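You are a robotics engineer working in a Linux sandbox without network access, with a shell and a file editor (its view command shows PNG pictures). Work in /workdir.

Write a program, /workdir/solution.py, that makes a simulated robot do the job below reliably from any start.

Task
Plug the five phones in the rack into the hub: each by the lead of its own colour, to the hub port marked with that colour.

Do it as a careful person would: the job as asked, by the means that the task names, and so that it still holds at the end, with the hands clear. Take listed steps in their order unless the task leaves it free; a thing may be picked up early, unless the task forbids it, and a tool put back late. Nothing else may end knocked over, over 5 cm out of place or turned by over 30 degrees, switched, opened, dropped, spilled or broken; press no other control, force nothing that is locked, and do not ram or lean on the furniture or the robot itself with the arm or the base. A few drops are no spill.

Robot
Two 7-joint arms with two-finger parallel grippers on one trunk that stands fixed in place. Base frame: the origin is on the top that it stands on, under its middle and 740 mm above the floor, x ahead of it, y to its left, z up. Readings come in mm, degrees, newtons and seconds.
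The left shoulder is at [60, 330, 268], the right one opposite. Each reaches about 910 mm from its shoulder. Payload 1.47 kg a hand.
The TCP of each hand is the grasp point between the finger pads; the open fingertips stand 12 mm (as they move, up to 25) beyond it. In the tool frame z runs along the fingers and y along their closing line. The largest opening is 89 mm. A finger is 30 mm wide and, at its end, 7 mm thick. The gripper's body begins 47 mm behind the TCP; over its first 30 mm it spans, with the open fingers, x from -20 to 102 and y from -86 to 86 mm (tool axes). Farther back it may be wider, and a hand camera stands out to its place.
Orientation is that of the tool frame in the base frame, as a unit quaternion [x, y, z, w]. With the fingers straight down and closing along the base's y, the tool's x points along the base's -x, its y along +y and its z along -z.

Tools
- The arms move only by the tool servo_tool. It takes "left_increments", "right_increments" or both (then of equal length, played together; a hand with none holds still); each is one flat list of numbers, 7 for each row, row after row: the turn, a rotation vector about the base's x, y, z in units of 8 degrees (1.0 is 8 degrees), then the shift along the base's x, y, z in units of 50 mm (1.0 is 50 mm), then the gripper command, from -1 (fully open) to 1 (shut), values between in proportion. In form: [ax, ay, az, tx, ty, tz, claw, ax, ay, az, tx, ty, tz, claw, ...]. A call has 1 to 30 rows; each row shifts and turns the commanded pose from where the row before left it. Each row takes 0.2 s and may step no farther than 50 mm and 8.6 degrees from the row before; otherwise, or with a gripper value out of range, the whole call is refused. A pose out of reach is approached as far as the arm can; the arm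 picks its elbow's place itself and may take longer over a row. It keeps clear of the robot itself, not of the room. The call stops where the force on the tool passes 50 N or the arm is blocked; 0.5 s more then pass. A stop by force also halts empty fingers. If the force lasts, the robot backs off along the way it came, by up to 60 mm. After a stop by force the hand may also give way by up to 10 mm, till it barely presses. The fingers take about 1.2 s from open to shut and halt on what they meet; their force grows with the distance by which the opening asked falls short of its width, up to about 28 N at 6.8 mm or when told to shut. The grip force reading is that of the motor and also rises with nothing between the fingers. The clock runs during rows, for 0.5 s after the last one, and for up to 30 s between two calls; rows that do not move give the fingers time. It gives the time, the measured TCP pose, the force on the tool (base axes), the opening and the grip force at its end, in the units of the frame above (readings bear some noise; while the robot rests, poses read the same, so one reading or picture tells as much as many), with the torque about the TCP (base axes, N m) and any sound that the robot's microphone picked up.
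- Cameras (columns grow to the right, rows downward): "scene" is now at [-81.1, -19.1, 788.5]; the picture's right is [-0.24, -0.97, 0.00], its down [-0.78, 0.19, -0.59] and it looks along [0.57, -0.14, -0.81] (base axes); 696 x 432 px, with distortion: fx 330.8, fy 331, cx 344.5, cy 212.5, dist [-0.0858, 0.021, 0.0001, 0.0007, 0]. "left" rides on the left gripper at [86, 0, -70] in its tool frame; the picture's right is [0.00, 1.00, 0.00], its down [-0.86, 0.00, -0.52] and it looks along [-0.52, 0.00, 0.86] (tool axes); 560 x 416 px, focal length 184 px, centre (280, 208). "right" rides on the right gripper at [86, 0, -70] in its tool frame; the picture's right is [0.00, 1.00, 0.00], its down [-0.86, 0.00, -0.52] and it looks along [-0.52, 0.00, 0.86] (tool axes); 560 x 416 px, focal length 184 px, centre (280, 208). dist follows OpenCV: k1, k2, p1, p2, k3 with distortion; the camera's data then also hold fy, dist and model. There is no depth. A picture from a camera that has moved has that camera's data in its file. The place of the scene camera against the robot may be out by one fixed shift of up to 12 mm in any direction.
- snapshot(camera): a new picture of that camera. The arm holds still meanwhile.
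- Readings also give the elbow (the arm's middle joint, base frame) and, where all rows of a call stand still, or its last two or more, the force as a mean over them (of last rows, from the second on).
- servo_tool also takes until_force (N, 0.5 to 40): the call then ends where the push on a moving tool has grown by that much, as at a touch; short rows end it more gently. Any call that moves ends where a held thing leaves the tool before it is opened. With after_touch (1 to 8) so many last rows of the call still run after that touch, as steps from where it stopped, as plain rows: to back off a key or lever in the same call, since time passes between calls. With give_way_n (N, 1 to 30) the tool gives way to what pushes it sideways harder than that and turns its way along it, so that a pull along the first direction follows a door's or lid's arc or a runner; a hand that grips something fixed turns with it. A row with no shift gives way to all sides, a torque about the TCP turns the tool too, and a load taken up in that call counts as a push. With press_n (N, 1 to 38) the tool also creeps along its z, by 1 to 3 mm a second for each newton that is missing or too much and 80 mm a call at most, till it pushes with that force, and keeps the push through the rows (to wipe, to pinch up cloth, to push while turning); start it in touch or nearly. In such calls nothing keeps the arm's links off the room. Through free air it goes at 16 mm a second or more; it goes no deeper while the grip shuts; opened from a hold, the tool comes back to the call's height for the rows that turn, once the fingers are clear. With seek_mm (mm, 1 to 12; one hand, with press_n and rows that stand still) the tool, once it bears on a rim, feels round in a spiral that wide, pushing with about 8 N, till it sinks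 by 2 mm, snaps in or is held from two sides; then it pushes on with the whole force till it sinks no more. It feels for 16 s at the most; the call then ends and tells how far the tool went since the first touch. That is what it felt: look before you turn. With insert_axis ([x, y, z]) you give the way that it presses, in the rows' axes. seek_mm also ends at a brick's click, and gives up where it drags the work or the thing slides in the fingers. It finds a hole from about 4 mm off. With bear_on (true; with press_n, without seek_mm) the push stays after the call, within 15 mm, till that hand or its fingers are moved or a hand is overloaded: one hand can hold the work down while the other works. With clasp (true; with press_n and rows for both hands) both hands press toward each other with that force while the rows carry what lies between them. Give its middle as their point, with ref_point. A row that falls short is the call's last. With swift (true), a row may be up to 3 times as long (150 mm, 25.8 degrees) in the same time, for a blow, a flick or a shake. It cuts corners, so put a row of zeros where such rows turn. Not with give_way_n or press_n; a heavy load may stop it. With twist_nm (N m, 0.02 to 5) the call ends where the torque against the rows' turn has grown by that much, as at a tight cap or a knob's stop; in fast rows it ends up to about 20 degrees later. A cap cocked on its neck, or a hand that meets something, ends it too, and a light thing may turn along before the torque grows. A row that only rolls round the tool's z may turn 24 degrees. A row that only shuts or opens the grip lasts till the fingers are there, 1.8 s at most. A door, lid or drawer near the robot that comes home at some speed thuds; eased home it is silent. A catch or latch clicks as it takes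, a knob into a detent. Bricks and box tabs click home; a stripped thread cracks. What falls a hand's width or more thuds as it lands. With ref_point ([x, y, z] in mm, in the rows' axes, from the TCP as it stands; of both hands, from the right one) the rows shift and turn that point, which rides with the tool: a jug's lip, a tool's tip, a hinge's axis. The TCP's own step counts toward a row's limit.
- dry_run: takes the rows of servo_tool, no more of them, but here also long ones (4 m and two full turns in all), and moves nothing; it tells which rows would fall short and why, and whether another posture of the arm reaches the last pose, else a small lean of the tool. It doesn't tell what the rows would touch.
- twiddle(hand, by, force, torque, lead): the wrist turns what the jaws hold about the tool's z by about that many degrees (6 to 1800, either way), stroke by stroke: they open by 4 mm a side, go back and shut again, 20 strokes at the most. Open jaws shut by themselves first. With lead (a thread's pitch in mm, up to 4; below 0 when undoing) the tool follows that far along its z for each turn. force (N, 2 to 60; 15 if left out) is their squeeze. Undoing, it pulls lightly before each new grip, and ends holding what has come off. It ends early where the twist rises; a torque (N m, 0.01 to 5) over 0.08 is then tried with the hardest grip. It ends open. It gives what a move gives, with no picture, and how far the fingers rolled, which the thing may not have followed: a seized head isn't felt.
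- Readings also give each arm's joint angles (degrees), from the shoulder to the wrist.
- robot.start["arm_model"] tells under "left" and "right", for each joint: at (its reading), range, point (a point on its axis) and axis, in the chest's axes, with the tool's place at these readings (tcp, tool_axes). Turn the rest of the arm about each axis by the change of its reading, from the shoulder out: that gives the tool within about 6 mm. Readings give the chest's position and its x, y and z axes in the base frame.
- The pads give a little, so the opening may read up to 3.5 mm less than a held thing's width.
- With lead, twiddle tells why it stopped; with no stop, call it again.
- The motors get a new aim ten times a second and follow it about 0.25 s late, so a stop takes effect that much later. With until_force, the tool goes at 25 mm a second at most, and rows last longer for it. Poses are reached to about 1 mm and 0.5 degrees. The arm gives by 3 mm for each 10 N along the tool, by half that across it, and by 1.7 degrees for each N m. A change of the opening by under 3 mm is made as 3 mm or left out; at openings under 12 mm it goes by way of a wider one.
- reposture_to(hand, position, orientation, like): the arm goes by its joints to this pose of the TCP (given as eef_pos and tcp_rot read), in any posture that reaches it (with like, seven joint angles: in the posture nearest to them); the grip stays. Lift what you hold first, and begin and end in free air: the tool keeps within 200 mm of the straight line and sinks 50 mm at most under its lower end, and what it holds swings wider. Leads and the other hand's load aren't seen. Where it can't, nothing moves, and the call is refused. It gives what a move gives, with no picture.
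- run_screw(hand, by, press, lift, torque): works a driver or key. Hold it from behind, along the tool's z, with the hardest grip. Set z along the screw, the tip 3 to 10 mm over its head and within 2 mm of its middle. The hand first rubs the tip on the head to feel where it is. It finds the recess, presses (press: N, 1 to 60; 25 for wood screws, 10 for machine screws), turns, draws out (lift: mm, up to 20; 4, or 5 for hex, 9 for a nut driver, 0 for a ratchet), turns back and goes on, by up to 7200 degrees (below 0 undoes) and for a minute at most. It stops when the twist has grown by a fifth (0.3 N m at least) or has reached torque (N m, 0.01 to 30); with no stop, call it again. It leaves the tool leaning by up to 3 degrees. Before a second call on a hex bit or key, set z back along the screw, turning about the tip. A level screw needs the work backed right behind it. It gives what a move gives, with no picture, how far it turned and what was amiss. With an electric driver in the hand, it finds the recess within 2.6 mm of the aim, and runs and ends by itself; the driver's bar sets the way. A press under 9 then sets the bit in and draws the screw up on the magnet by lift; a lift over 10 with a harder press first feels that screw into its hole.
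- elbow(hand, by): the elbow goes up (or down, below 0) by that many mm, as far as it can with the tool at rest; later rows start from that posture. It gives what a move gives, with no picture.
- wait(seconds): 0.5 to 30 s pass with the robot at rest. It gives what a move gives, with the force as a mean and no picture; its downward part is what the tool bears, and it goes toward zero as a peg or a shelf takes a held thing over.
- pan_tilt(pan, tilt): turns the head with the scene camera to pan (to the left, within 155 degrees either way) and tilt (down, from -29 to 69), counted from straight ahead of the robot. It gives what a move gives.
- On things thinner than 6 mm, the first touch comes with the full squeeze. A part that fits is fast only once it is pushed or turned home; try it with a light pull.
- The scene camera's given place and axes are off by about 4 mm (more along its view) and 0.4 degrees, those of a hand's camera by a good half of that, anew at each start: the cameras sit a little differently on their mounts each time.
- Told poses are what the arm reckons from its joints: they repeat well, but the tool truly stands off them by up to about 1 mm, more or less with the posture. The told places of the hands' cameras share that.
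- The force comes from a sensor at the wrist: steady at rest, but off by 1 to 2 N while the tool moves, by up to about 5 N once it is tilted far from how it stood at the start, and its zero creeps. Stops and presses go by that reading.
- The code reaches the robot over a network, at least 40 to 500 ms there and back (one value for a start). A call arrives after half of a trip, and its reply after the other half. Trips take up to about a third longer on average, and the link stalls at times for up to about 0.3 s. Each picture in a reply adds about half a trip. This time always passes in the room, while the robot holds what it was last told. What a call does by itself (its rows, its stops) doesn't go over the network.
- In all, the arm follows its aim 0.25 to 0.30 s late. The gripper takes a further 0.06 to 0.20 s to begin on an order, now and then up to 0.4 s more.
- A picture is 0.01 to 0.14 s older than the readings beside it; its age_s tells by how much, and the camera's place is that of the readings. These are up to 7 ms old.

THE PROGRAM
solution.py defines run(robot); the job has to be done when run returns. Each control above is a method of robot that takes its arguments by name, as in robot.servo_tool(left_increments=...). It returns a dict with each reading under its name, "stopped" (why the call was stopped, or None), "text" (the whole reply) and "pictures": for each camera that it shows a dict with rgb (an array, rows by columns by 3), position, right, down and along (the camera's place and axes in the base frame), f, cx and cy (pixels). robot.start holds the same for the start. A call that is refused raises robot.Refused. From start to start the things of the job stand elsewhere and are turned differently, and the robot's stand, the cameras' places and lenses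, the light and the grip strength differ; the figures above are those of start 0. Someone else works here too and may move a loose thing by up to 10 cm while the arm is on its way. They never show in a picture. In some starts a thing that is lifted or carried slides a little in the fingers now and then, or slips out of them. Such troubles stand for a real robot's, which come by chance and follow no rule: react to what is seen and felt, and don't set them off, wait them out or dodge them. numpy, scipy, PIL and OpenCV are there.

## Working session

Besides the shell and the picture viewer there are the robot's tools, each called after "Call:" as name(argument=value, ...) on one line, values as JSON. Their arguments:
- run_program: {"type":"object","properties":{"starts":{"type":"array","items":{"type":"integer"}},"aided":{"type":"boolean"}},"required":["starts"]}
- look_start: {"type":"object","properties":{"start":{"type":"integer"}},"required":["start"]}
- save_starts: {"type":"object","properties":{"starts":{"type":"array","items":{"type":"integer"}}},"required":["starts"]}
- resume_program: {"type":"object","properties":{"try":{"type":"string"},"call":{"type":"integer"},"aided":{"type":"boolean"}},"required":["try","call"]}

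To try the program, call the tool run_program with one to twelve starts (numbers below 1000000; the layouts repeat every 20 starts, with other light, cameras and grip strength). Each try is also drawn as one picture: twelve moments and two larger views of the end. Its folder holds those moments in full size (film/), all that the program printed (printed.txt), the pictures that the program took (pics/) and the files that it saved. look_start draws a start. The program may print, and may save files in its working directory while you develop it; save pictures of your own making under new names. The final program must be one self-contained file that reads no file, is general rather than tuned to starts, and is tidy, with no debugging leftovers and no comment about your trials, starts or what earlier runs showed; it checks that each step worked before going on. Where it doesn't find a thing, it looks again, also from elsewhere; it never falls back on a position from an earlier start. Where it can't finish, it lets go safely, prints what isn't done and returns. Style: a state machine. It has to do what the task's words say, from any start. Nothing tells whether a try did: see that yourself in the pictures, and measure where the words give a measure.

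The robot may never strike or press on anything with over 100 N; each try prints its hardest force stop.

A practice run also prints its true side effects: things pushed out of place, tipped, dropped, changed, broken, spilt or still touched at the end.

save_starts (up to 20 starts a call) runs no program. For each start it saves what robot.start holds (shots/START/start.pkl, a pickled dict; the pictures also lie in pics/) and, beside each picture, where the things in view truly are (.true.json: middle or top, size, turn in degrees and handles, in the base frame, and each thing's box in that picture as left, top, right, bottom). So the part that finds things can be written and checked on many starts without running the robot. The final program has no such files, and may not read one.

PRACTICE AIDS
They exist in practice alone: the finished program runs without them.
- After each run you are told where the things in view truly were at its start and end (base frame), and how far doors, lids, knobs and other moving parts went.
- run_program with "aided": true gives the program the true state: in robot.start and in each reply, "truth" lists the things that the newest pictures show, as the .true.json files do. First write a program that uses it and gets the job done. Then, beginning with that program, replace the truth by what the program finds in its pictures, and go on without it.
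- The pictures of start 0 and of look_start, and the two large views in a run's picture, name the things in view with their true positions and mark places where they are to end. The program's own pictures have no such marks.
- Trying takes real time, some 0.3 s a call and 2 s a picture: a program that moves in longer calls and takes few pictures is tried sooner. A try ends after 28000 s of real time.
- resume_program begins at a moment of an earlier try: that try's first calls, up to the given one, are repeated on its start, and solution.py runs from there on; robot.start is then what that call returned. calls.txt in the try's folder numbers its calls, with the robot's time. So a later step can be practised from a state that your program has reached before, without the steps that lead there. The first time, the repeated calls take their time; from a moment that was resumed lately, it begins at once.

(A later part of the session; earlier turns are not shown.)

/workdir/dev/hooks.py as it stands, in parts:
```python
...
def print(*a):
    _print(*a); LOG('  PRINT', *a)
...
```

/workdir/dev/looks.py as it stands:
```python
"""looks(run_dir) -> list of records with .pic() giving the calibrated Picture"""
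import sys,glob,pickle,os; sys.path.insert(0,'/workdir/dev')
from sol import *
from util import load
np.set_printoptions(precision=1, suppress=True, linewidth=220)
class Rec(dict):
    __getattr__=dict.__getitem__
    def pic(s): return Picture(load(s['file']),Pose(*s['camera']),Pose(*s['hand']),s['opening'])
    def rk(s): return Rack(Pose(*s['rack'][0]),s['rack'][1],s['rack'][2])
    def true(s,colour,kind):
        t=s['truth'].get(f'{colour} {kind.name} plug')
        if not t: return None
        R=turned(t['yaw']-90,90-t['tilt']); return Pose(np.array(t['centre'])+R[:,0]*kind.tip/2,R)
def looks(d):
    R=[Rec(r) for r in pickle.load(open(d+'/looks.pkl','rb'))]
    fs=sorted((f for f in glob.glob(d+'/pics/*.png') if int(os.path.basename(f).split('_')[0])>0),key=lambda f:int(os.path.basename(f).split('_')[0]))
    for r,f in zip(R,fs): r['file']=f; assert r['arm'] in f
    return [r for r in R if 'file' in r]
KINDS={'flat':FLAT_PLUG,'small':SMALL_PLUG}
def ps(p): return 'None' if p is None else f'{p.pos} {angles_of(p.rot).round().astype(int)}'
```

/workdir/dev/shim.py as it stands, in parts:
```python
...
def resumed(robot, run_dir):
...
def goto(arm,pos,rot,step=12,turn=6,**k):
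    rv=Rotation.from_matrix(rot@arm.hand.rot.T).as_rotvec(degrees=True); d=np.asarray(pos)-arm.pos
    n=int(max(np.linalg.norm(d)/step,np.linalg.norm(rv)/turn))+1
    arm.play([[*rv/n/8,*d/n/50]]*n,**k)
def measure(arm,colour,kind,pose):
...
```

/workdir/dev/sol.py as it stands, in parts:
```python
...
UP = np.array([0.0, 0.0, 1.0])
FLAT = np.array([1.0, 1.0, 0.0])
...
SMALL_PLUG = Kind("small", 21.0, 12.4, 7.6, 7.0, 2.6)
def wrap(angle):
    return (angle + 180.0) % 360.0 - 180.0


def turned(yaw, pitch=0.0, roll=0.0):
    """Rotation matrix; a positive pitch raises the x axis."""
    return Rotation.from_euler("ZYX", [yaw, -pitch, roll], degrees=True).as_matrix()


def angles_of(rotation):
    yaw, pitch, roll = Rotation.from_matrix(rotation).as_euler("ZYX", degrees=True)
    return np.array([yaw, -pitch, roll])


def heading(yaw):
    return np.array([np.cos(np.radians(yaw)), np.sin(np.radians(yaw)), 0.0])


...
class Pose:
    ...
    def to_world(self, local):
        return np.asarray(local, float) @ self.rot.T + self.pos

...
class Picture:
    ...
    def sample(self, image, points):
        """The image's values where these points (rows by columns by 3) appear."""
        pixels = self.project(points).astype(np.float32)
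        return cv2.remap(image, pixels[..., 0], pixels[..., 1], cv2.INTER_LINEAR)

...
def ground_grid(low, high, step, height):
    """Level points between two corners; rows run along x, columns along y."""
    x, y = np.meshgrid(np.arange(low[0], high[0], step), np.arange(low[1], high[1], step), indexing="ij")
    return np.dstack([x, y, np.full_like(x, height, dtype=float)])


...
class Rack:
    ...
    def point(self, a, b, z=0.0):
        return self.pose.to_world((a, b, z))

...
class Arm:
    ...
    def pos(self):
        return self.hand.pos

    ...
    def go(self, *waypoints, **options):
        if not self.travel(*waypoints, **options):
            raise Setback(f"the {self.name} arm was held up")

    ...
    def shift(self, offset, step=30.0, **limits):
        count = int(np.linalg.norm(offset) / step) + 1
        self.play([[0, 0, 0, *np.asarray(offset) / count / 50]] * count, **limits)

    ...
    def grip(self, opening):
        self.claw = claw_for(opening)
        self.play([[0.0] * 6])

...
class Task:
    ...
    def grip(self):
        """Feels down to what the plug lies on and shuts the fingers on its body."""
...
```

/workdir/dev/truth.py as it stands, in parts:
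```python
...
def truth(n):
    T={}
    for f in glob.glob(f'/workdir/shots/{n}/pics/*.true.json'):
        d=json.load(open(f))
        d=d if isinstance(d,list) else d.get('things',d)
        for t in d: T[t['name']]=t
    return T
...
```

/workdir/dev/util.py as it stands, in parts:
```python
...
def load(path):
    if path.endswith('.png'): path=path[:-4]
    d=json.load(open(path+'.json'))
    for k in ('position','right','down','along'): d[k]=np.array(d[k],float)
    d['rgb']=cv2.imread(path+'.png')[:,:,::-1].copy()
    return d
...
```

View /tmp/m.png

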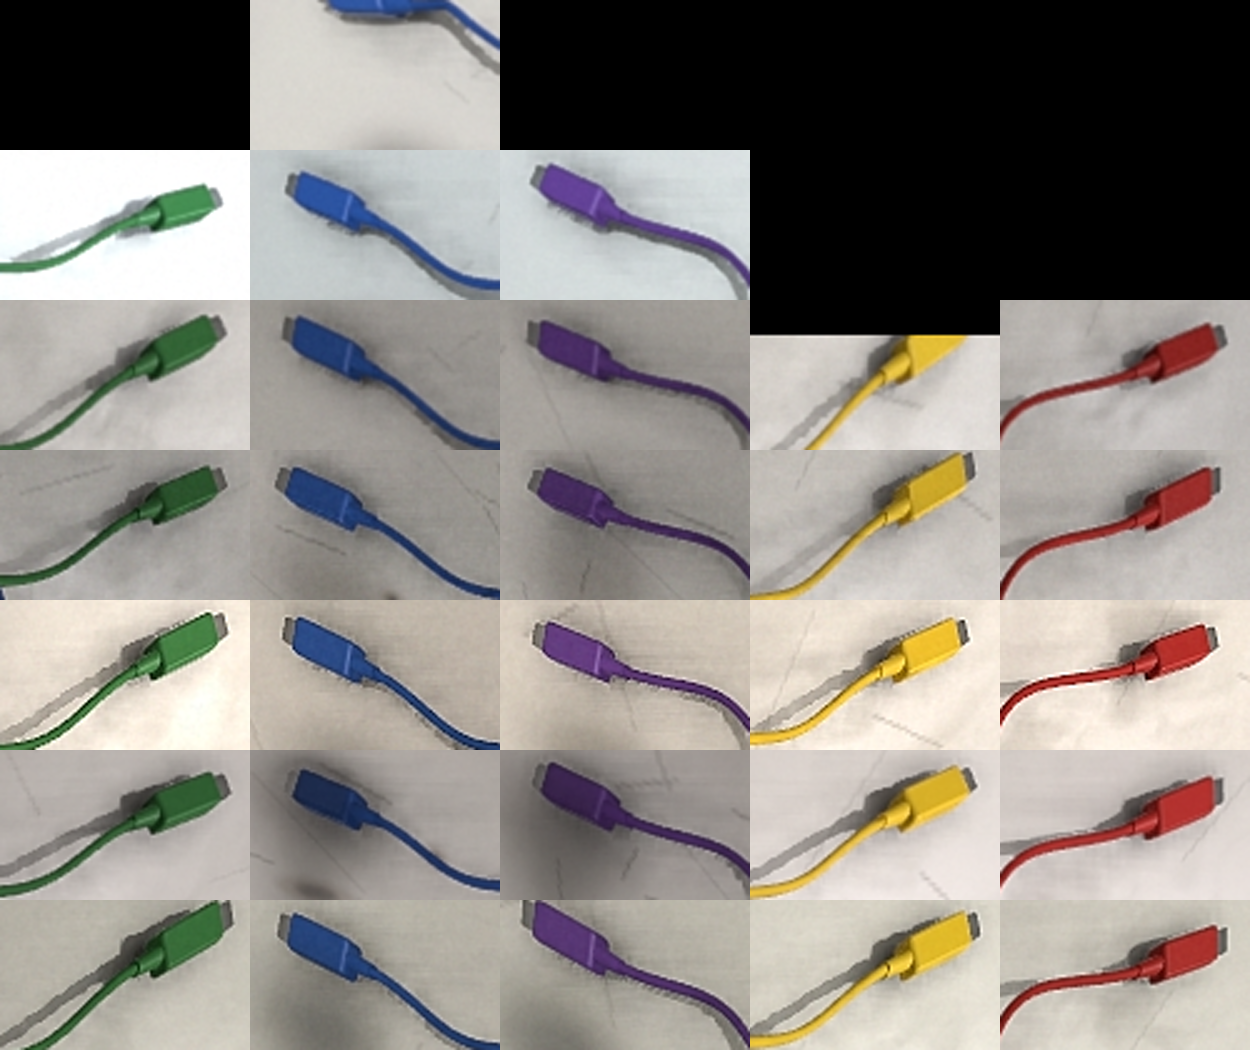

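```bash
cd /workdir && cat > dev/e9.py <<'E'
def run(robot):
    t=resumed(robot,'014_start1'); arm=t.left; arm.claw=1.0
    p0=arm.pos.copy(); yaw=arm.yaw
    def regrip():
        nonlocal p0,yaw
        pose=measure(arm,'blue',SMALL_PLUG,Pose(p0*FLAT+7*UP-8*heading(yaw),turned(yaw)))
        yaw=arm.yaw+wrap(pose.yaw-arm.yaw); p0=(pose.pos+8.5*heading(yaw))*FLAT+25.5*UP
        arm.go((p0+20*UP,yaw),(p0,yaw),step=10); arm.grip(0); print('opening',arm.opening); return abs(arm.opening-12.5)<.8
    # 1: straight ahead, plug in line with the cable
    root=t.rack.point(58,0); hd=t.rack.pose.yaw+8; p0=root+215*heading(hd)+26*UP; yaw=hd-180+10
    print(p0)
    arm.go((arm.pos+30*UP,arm.yaw),(p0+30*UP,yaw),(p0,yaw),step=12,turn=6); arm.grip(28); arm.shift(30*UP)
    if regrip(): return
    # 2: steep tilt
    for sign in (1,-1):
        R=turned(yaw,0,sign*65); goto(arm,p0*FLAT+68*UP,turned(yaw)); goto(arm,p0*FLAT+68*UP+15*R[:,2]*FLAT,R); print('tilt',angles_of(arm.hand.rot),arm.stopped)
        arm.grip(28); arm.shift(30*R[:,2]); goto(arm,arm.pos,turned(yaw))
        if regrip(): return
E
cat dev/sol.py dev/shim.py dev/e9.py > solution.py
```

```text
(no output)
```

Call:
resume_program(try="014_start1", call=159)

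```text
start 1: the program ran to its end; ended at 283 s after 12 calls; force stops 0; side effects: fr lead blue c is still touched; picture: runs/019_start1/film.png
truly, at the start (base frame, mm): green lead middle [473.0, -380.0, 7.0]; green flat plug middle [329.0, -384.0, 9.0], turned 92.0 degrees; green small plug middle [614.0, -376.0, 9.0], turned -88.0 degrees; red lead middle [460.0, -342.0, 7.0]; red flat plug middle [603.0, -338.0, 9.0], turned -88.0 degrees; red small plug middle [319.0, -346.0, 9.0], turned 92.0 degrees; purple lead middle [470.0, -304.0, 7.0]; purple flat plug middle [326.0, -308.0, 9.0], turned 92.0 degrees; purple small plug middle [611.0, -300.0, 9.0], turned -88.0 degrees; blue lead middle [456.0, -266.0, 7.0]; blue flat plug middle [599.0, -262.0, 9.0], turned -88.0 degrees; blue small plug middle [314.0, -270.0, 9.0], turned 92.0 degrees; yellow lead middle [465.0, -228.0, 7.0]; yellow flat plug middle [321.0, -232.0, 9.0], turned 92.0 degrees; yellow small plug middle [606.0, -224.0, 9.0], turned -88.0 degrees; cased phone middle [371.0, -58.0, 49.0], turned 80.0 degrees
truly, at the end (base frame, mm): green lead middle [473.0, -380.0, 7.0]; green flat plug middle [329.0, -384.0, 9.0], turned 92.0 degrees; green small plug middle [614.0, -376.0, 9.0], turned -88.0 degrees; red lead middle [460.0, -342.0, 7.0]; red flat plug middle [603.0, -338.0, 9.0], turned -88.0 degrees; red small plug middle [319.0, -346.0, 9.0], turned 92.0 degrees; purple lead middle [470.0, -302.0, 7.0]; purple flat plug middle [326.0, -308.0, 9.0], turned 92.0 degrees; purple small plug middle [612.0, -299.0, 9.0], turned -93.0 degrees; blue lead middle [528.0, 104.0, 34.0]; blue flat plug middle [405.0, 114.0, 88.0], turned 80.0 degrees; blue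 small plug middle [659.0, 115.0, 5.0], turned -81.0 degrees; yellow lead middle [465.0, -228.0, 7.0]; yellow flat plug middle [321.0, -232.0, 9.0], turned 92.0 degrees; yellow small plug middle [606.0, -224.0, 9.0], turned -88.0 degrees; cased phone middle [403.0, 115.0, 49.0], turned 80.0 degrees
[638.54370084 105.64595094  26.        ]
measure [([654.4, 113.0, 6.1], [-173.0, 13.0, -79.0], 0.28), ([656.4, 113.7, 4.7], [-171.0, 7.0, -1.0], 0.118)]
opening 12.2
```

```bash
cd /workdir
cat > dev/t27.py <<'E'
from looks import *
import json
for s in range(20):
    T={}
    for f in glob.glob(f'shots/{s}/pics/*.true.json'):
        j=json.load(open(f)); 
        for t in (j if isinstance(j,list) else j.get('things',j)): T[t['name']]=t
    h=T.get('flashing hub')
    if not h: print(s,list(T)); continue
    key='centre' if 'centre' in h else 'middle'
    rk=Pose(np.array(h[key])*FLAT,turned(h['yaw']-90))
    def marg(p,side):
        sh=np.array([60,330*side,268.]); span=p+247*UP-sh
        return np.sqrt(638**2-span[2]**2)+76-np.hypot(*span[:2])
    far=max(t[key][0] for n,t in T.items() if 'plug' in n)
    print(s,rk.pos[:2],round(rk.yaw),'gport R %.0f %.0f'%(marg(rk.to_world((35+29+20,104,110)),-1),marg(rk.to_world((35+29+25,104,165)),-1)),'gphone R %.0f L %.0f'%(marg(rk.to_world((116+26+20,0,70)),-1),marg(rk.to_world((162,0,70)),1)),'gland L %.0f'%marg(rk.to_world((196,-75,25)),1),'far',far,far-rk.pos[0],[n for n in T if 'plug' not in n and 'lead' not in n and 'hub' not in n and 'phone' not in n])
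E
python dev/t27.py
```

```text
0 [334.  61.] 5 gport R 97 83 gphone R 117 L 208 gland L 137 far 657.0 323.0 []
1 ['green lead', 'green flat plug', 'green small plug', 'red lead', 'red flat plug', 'red small plug', 'purple lead', 'purple flat plug', 'purple small plug', 'blue lead', 'blue flat plug', 'blue small plug', 'yellow lead', 'yellow flat plug', 'yellow small plug', 'cased phone']
2 ['green lead', 'green flat plug', 'green small plug', 'red lead', 'red flat plug', 'red small plug', 'purple lead', 'purple flat plug', 'purple small plug', 'blue lead', 'blue flat plug', 'blue small plug', 'yellow lead', 'yellow flat plug', 'yellow small plug', 'cased phone']
3 [386.  57.] -2 gport R 68 55 gphone R 93 L 150 gland L 85 far 643.0 257.0 []
4 [376. 128.] 15 gport R 20 6 gphone R 24 L 213 gland L 144 far 580.0 204.0 []
5 [401.  83.] -10 gport R 40 27 gphone R 81 L 141 gland L 84 far 643.0 242.0 []
6 [365.  60.] -2 gport R 79 66 gphone R 107 L 170 gland L 104 far 615.0 250.0 []
7 [357.  27.] -2 gport R 110 96 gphone R 134 L 159 gland L 91 far 607.0 250.0 []
8 [404.  90.] -2 gport R 31 18 gphone R 58 L 150 gland L 88 far 649.0 245.0 []
9 ['green lead', 'green flat plug', 'green small plug', 'red lead', 'red flat plug', 'red small plug', 'purple lead', 'purple flat plug', 'purple small plug', 'blue lead', 'blue flat plug', 'blue small plug', 'yellow lead', 'yellow flat plug', 'yellow small plug', 'cased phone']
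10 [343. 134.] 4 gport R 31 18 gphone R 61 L 231 gland L 166 far 655.0 312.0 []
11 [345.  58.] 12 gport R 94 80 gphone R 100 L 209 gland L 135 far 629.0 284.0 []
12 ['green lead', 'green flat plug', 'green small plug', 'red lead', 'red flat plug', 'red small plug', 'purple lead', 'purple flat plug', 'purple small plug', 'blue lead', 'blue flat plug', 'blue small plug', 'yellow lead', 'yellow flat plug', 'yellow small plug', 'cased phone']
13 [364. 122.] 5 gport R 29 16 gphone R 53 L 208 gland L 143 far 572.0 208.0 []
14 [298.  10.] 14 gport R 161 147 gphone R 164 L 227 gland L 150 far 577.0 279.0 []
15 [359.  36.] 1 gport R 101 88 gphone R 122 L 167 gland L 98 far 655.0 296.0 []
16 [359. 126.] 11 gport R 29 16 gphone R 44 L 222 gland L 154 far 586.0 227.0 []
17 [332.  48.] 0 gport R 109 95 gphone R 137 L 195 gland L 125 far 631.0 299.0 []
18 [363.  34.] 9 gport R 102 88 gphone R 107 L 176 gland L 103 far 640.0 277.0 []
19 [305. 103.] -2 gport R 79 66 gphone R 122 L 243 gland L 178 far 590.0 285.0 []
```

```bash
cd /workdir && grep -B3 -A4 "RELEASE: the right" runs/014_start13/log.txt runs/014_start9/log.txt -h | cut -c1-170; grep -h "^\[[0-9]* [0-9]*s\] \(PUSH\|GRIP\)" runs/014_start13/log.txt | cut -c1-120
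```

```text
[138 206s]    probe [0. 0.] False touch [-0.6 -0.8 -0.1] end [-0.8 -0.9  0.1] F 0.1:-0 -0.5:2 -0.6:6 -0.7:7 -0.8:10
[153 219s]    probe [0.5 0. ] True touch [-1.2  0.2  0.8] end [-9.6  0.6  1.1] F -0.7:2 -1.2:3 -1.5:6 -1.6:9 -3.2:9 -3.2:11 -4.4:12 -4.5:14 -5.5:14 -5.8:18 -5.8:18 -6.0:2
[153 219s] RELEASE purple flat r [414.1 177.8 110.2] [54 35  1 88 -2 57 52]
[155 223s]   PRINT Setback in RELEASE: the right arm was held up
[155 223s] RECOVER purple flat r [408.3 181.7 165.9] [54 32  2 83 -1 65 51]
[157 225s] FIND purple flat r [408.8 181.  170.3] [54 32  2 83 -1 65 52]
[182 254s]    plug flat [ 292.4 -299.5    9.4] [-1  0  0] 0.06 true [406.  177.4  88. ] [5 0 0] other [ 568.7 -303.6    8.4]
[182 254s] FIND purple small l [359.9  70.  310. ] [ 57 -16 -14 120  -4  77  45]
--
[216 301s] PUSH green flat r [470.7 208.6 110.1] [ 44  50  16  63 -12  68  68]
[237 319s]    probe [0. 0.] True touch [-3.7  0.  -0.8] end [-11.7  -0.4  -0.5] F -0.7:-0 -2.2:1 -3.0:2 -3.7:4 -4.3:5 -4.7:6 -4.8:9 -4.8:10 -6.0:10 -6.2:12 -7.1:13 -7.6:1
[237 319s] RELEASE green flat r [439.5 213.4 108.5] [ 45  47  16  70 -12  65  71]
[239 322s]   PRINT Setback in RELEASE: the right arm was held up
[239 322s] RECOVER green flat r [433.3 217.5 166.6] [ 46  44  16  65 -11  72  71]
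[241 324s] FIND green flat r [433.3 217.6 169.2] [ 46  44  16  65 -11  72  71]
[257 339s]    plug small [554.7  22.7   3.3] [83 -3  6] 0.05 true [553.9  22.5   7.3] [91  5  0] other None
[257 339s] INSPECT green flat r [360.  -69.7 310.7] [ 26 -16  13 120   4  76  38]
[34 62s] GRIP blue flat r [ 552.1 -265.9   55.1] [  -7   21   15  122   -8   38 -166]
[47 89s] PUSH blue flat r [447.9 128.5 109.5] [ 38  32  14  95 -11  54  52]
[76 125s] GRIP blue small l [564.4 295.9  49.1] [  27   24  -23  120   14   39 -112]
[85 139s] PUSH blue small l [519.6 222.5  69.9] [ 55  20 -43 126  21  42   2]
[115 171s] GRIP purple flat r [ 298.1 -298.8   53.9] [ 17 -26 -13 174 -11  31  16]
[131 199s] PUSH purple flat r [443.9 179.3 109.4] [52 39  1 82 -1 59 49]
[193 269s] GRIP purple small l [569.8 341.8  49.4] [  27   26  -29  119   19   40 -116]
[202 283s] PUSH purple small l [512.8 310.4  67.4] [ 51  25 -51 123  26  52 -12]
[232 316s] GRIP green flat r [ 297.9 -376.1   53.7] [ 17 -28 -37 173 -31  34  11]
[245 342s] PUSH green flat r [440.2 232.1 108.9] [ 42  52  25  62 -20  70  60]
[276 375s] GRIP green small r [600.2  96.9  52.3] [ 20  62  35  60 -33  68 -64]
[288 392s] PUSH green small r [528.7 137.4  66.9] [ 34  58  18  56 -10  75  42]
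[314 421s] GRIP yellow flat r [ 295.7 -223.    53.8] [ 13 -21  14 171  10  30  18]
[329 446s] PUSH yellow flat r [454.6  25.5 111.2] [  6  23  39 114 -22  48  52]
[357 478s] GRIP yellow small r [ 606.7 -116.5   48.9] [-13  44  42  97 -35  53 -75]
[367 492s] PUSH yellow small r [531.9  49.2  70.8] [ 20  39  23  92 -18  53  45]
[398 530s] GRIP red flat r [ 552.8 -341.8   53.7] [ 24  22 -26 122  15  39 169]
[412 555s] PUSH red flat r [451.6  77.3 109.8] [ 33  26  14 103  -7  52  45]
[442 585s] GRIP red small r [589.7 -75.1  50.7] [ 12  36  16  99 -13  47 -68]
[451 598s] PUSH red small r [541.  -39.8  67.7] [29 33  1 97  2 57 24]
```

```bash
cd /workdir && cat > dev/t28.py <<'E'
from looks import *
ims=[]
for d in sorted(glob.glob('runs/014_start*'))+['runs/013_start3','runs/013_start5']:
    L=looks(d); r0=[r for r in L if 'map_leads' in r.where][0]; far=max(t['centre'][0] for n,t in r0.truth.items() if 'plug' in n)
    r=[r for r in L if r.where[0]=='inspect' and r.job==('blue','flat')][-2]; r2=[r for r in L if r.where[0]=='find' and r.job==('blue','small')][0]
    row=[]
    for p,lo in((r.pic(),-400),(r2.pic(),-50)):
        g=ground_grid((far-20,lo),(far+130,lo+400),1.25,0); im=np.clip(p.sample(p.rgb,g),0,255).astype(np.uint8)[::-1,::-1,::-1].copy()
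        for x in (0,40,80): cv2.line(im,(0,int((130-x)/1.25)),(60,int((130-x)/1.25)),(0,0,255),1)
        row.append(im)
    ims.append(np.hstack(row[::-1]))
cv2.imwrite('/tmp/m.png',np.vstack([np.hstack(ims[i:i+2]) for i in range(0,len(ims),2)]))
E
python dev/t28.py
python - <<'E'
import glob,re,numpy as np
D={'flat':[],'small':[]}
for f in glob.glob('/workdir/runs/014_start*/log.txt'):
    for l in open(f):
        if '] PUSH' in l: k=l.split()[4]
        if 'probe' in l and ' True ' in l:
            e=[float(x) for x in re.search(r'end \[(.*?)\]',l).group(1).split()]; t=[float(x) for x in re.search(r'touch \[(.*?)\]',l).group(1).split()]
            F=[float(x.split(':')[1]) for x in l.split(' F ')[1].split()]; D[k].append(e+t+[max(F),F[-1]])
for k,v in D.items(): v=np.array(v); print(k,len(v),v.mean(0).round(1),v.std(0).round(1))
E
```

```text
flat 52 [-10.   -0.3   0.   -2.5  -0.3  -0.3  14.9  12.8] [0.8 0.5 0.5 0.8 0.3 0.6 4.4 3.9]
small 49 [-7.8 -0.5  0.5 -1.8 -0.4  0.1 14.1 12.8] [1.2 1.  0.3 1.3 0.6 0.4 3.4 3. ]
```

View /tmp/m.png

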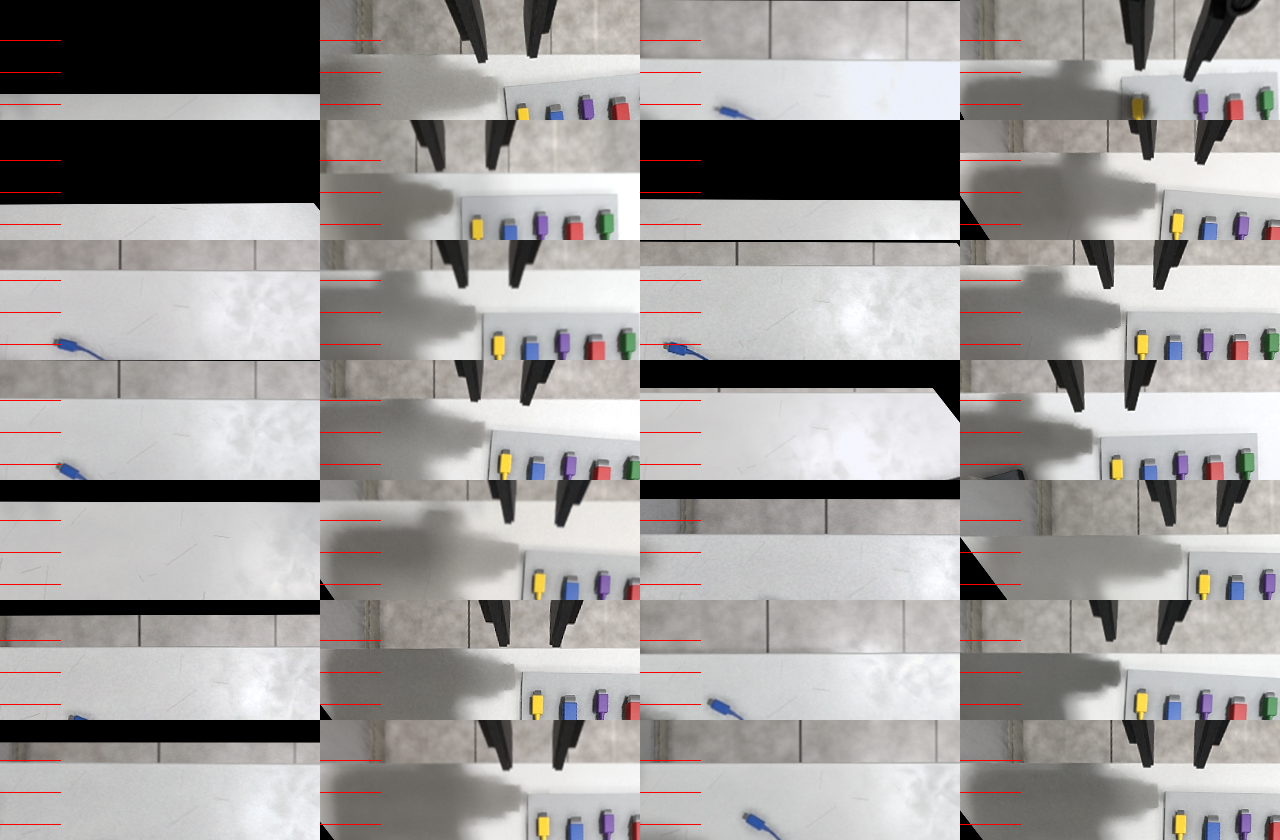

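```bash
cd /workdir && cat > dev/e9.py <<'E'
def run(robot):
    t=resumed(robot,'014_start1'); arm=t.left; arm.claw=1.0
    p0=arm.pos.copy(); yaw=arm.yaw
    def regrip():
        nonlocal p0,yaw
        pose=measure(arm,'blue',SMALL_PLUG,Pose(p0*FLAT+7*UP-8*heading(yaw),turned(yaw)))
        yaw=arm.yaw+wrap(pose.yaw-arm.yaw); p0=(pose.pos+8.5*heading(yaw))*FLAT+25.5*UP
        arm.go((p0+20*UP,yaw),(p0,yaw),step=10); arm.grip(0); print('opening',arm.opening); return abs(arm.opening-12.5)<.8
    root=t.rack.point(58,0); y0=t.rack.pose.yaw
    for rel,ln,dy in ((40,225,-35),(30,225,-10),(22,225,0),(15,225,0)):
        hd=y0+rel; p0=root+ln*heading(hd)+26*UP; yaw=hd-180+dy
        arm.go((arm.pos+30*UP,arm.yaw),(root+225*heading(y0)+60*UP,y0-180),(p0+30*UP,yaw),(p0,yaw),step=12,turn=6); arm.grip(28); arm.shift(30*UP)
        print(rel,dy)
        if regrip(): return
E
cat dev/sol.py dev/shim.py dev/e9.py > solution.py
```

```text
(no output)
```

Call:
resume_program(try="014_start1", call=159)

```text
start 1: the program ran to its end; ended at 288 s after 13 calls; force stops 0; side effects: fr lead blue c is still touched; picture: runs/020_start1/film.png
truly, at the start (base frame, mm): green lead middle [473.0, -380.0, 7.0]; green flat plug middle [329.0, -384.0, 9.0], turned 92.0 degrees; green small plug middle [614.0, -376.0, 9.0], turned -88.0 degrees; red lead middle [460.0, -342.0, 7.0]; red flat plug middle [603.0, -338.0, 9.0], turned -88.0 degrees; red small plug middle [319.0, -346.0, 9.0], turned 92.0 degrees; purple lead middle [470.0, -304.0, 7.0]; purple flat plug middle [326.0, -308.0, 9.0], turned 92.0 degrees; purple small plug middle [611.0, -300.0, 9.0], turned -88.0 degrees; blue lead middle [456.0, -266.0, 7.0]; blue flat plug middle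 [599.0, -262.0, 9.0], turned -88.0 degrees; blue small plug middle [314.0, -270.0, 9.0], turned 92.0 degrees; yellow lead middle [465.0, -228.0, 7.0]; yellow flat plug middle [321.0, -232.0, 9.0], turned 92.0 degrees; yellow small plug middle [606.0, -224.0, 9.0], turned -88.0 degrees; cased phone middle [371.0, -58.0, 49.0], turned 80.0 degrees
truly, at the end (base frame, mm): green lead middle [473.0, -380.0, 7.0]; green flat plug middle [329.0, -384.0, 9.0], turned 92.0 degrees; green small plug middle [614.0, -376.0, 9.0], turned -88.0 degrees; red lead middle [460.0, -342.0, 7.0]; red flat plug middle [603.0, -338.0, 9.0], turned -88.0 degrees; red small plug middle [319.0, -346.0, 9.0], turned 92.0 degrees; purple lead middle [470.0, -302.0, 7.0]; purple flat plug middle [326.0, -308.0, 9.0], turned 92.0 degrees; purple small plug middle [612.0, -299.0, 9.0], turned -93.0 degrees; blue lead middle [517.0, 156.0, 38.0]; blue flat plug middle [405.0, 114.0, 88.0], turned 81.0 degrees; blue small plug middle [624.0, 234.0, 4.0], turned -55.0 degrees; yellow lead middle [465.0, -228.0, 7.0]; yellow flat plug middle [321.0, -232.0, 9.0], turned 92.0 degrees; yellow small plug middle [606.0, -224.0, 9.0], turned -88.0 degrees; cased phone middle [434.0, 288.0, 49.0], turned 80.0 degrees
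40 -35
measure [([621.0, 231.9, 4.7], [-148.0, 12.0, -95.0], 0.241), ([621.7, 232.4, 3.5], [-146.0, 4.0, -1.0], 0.067)]
opening 12.2
```

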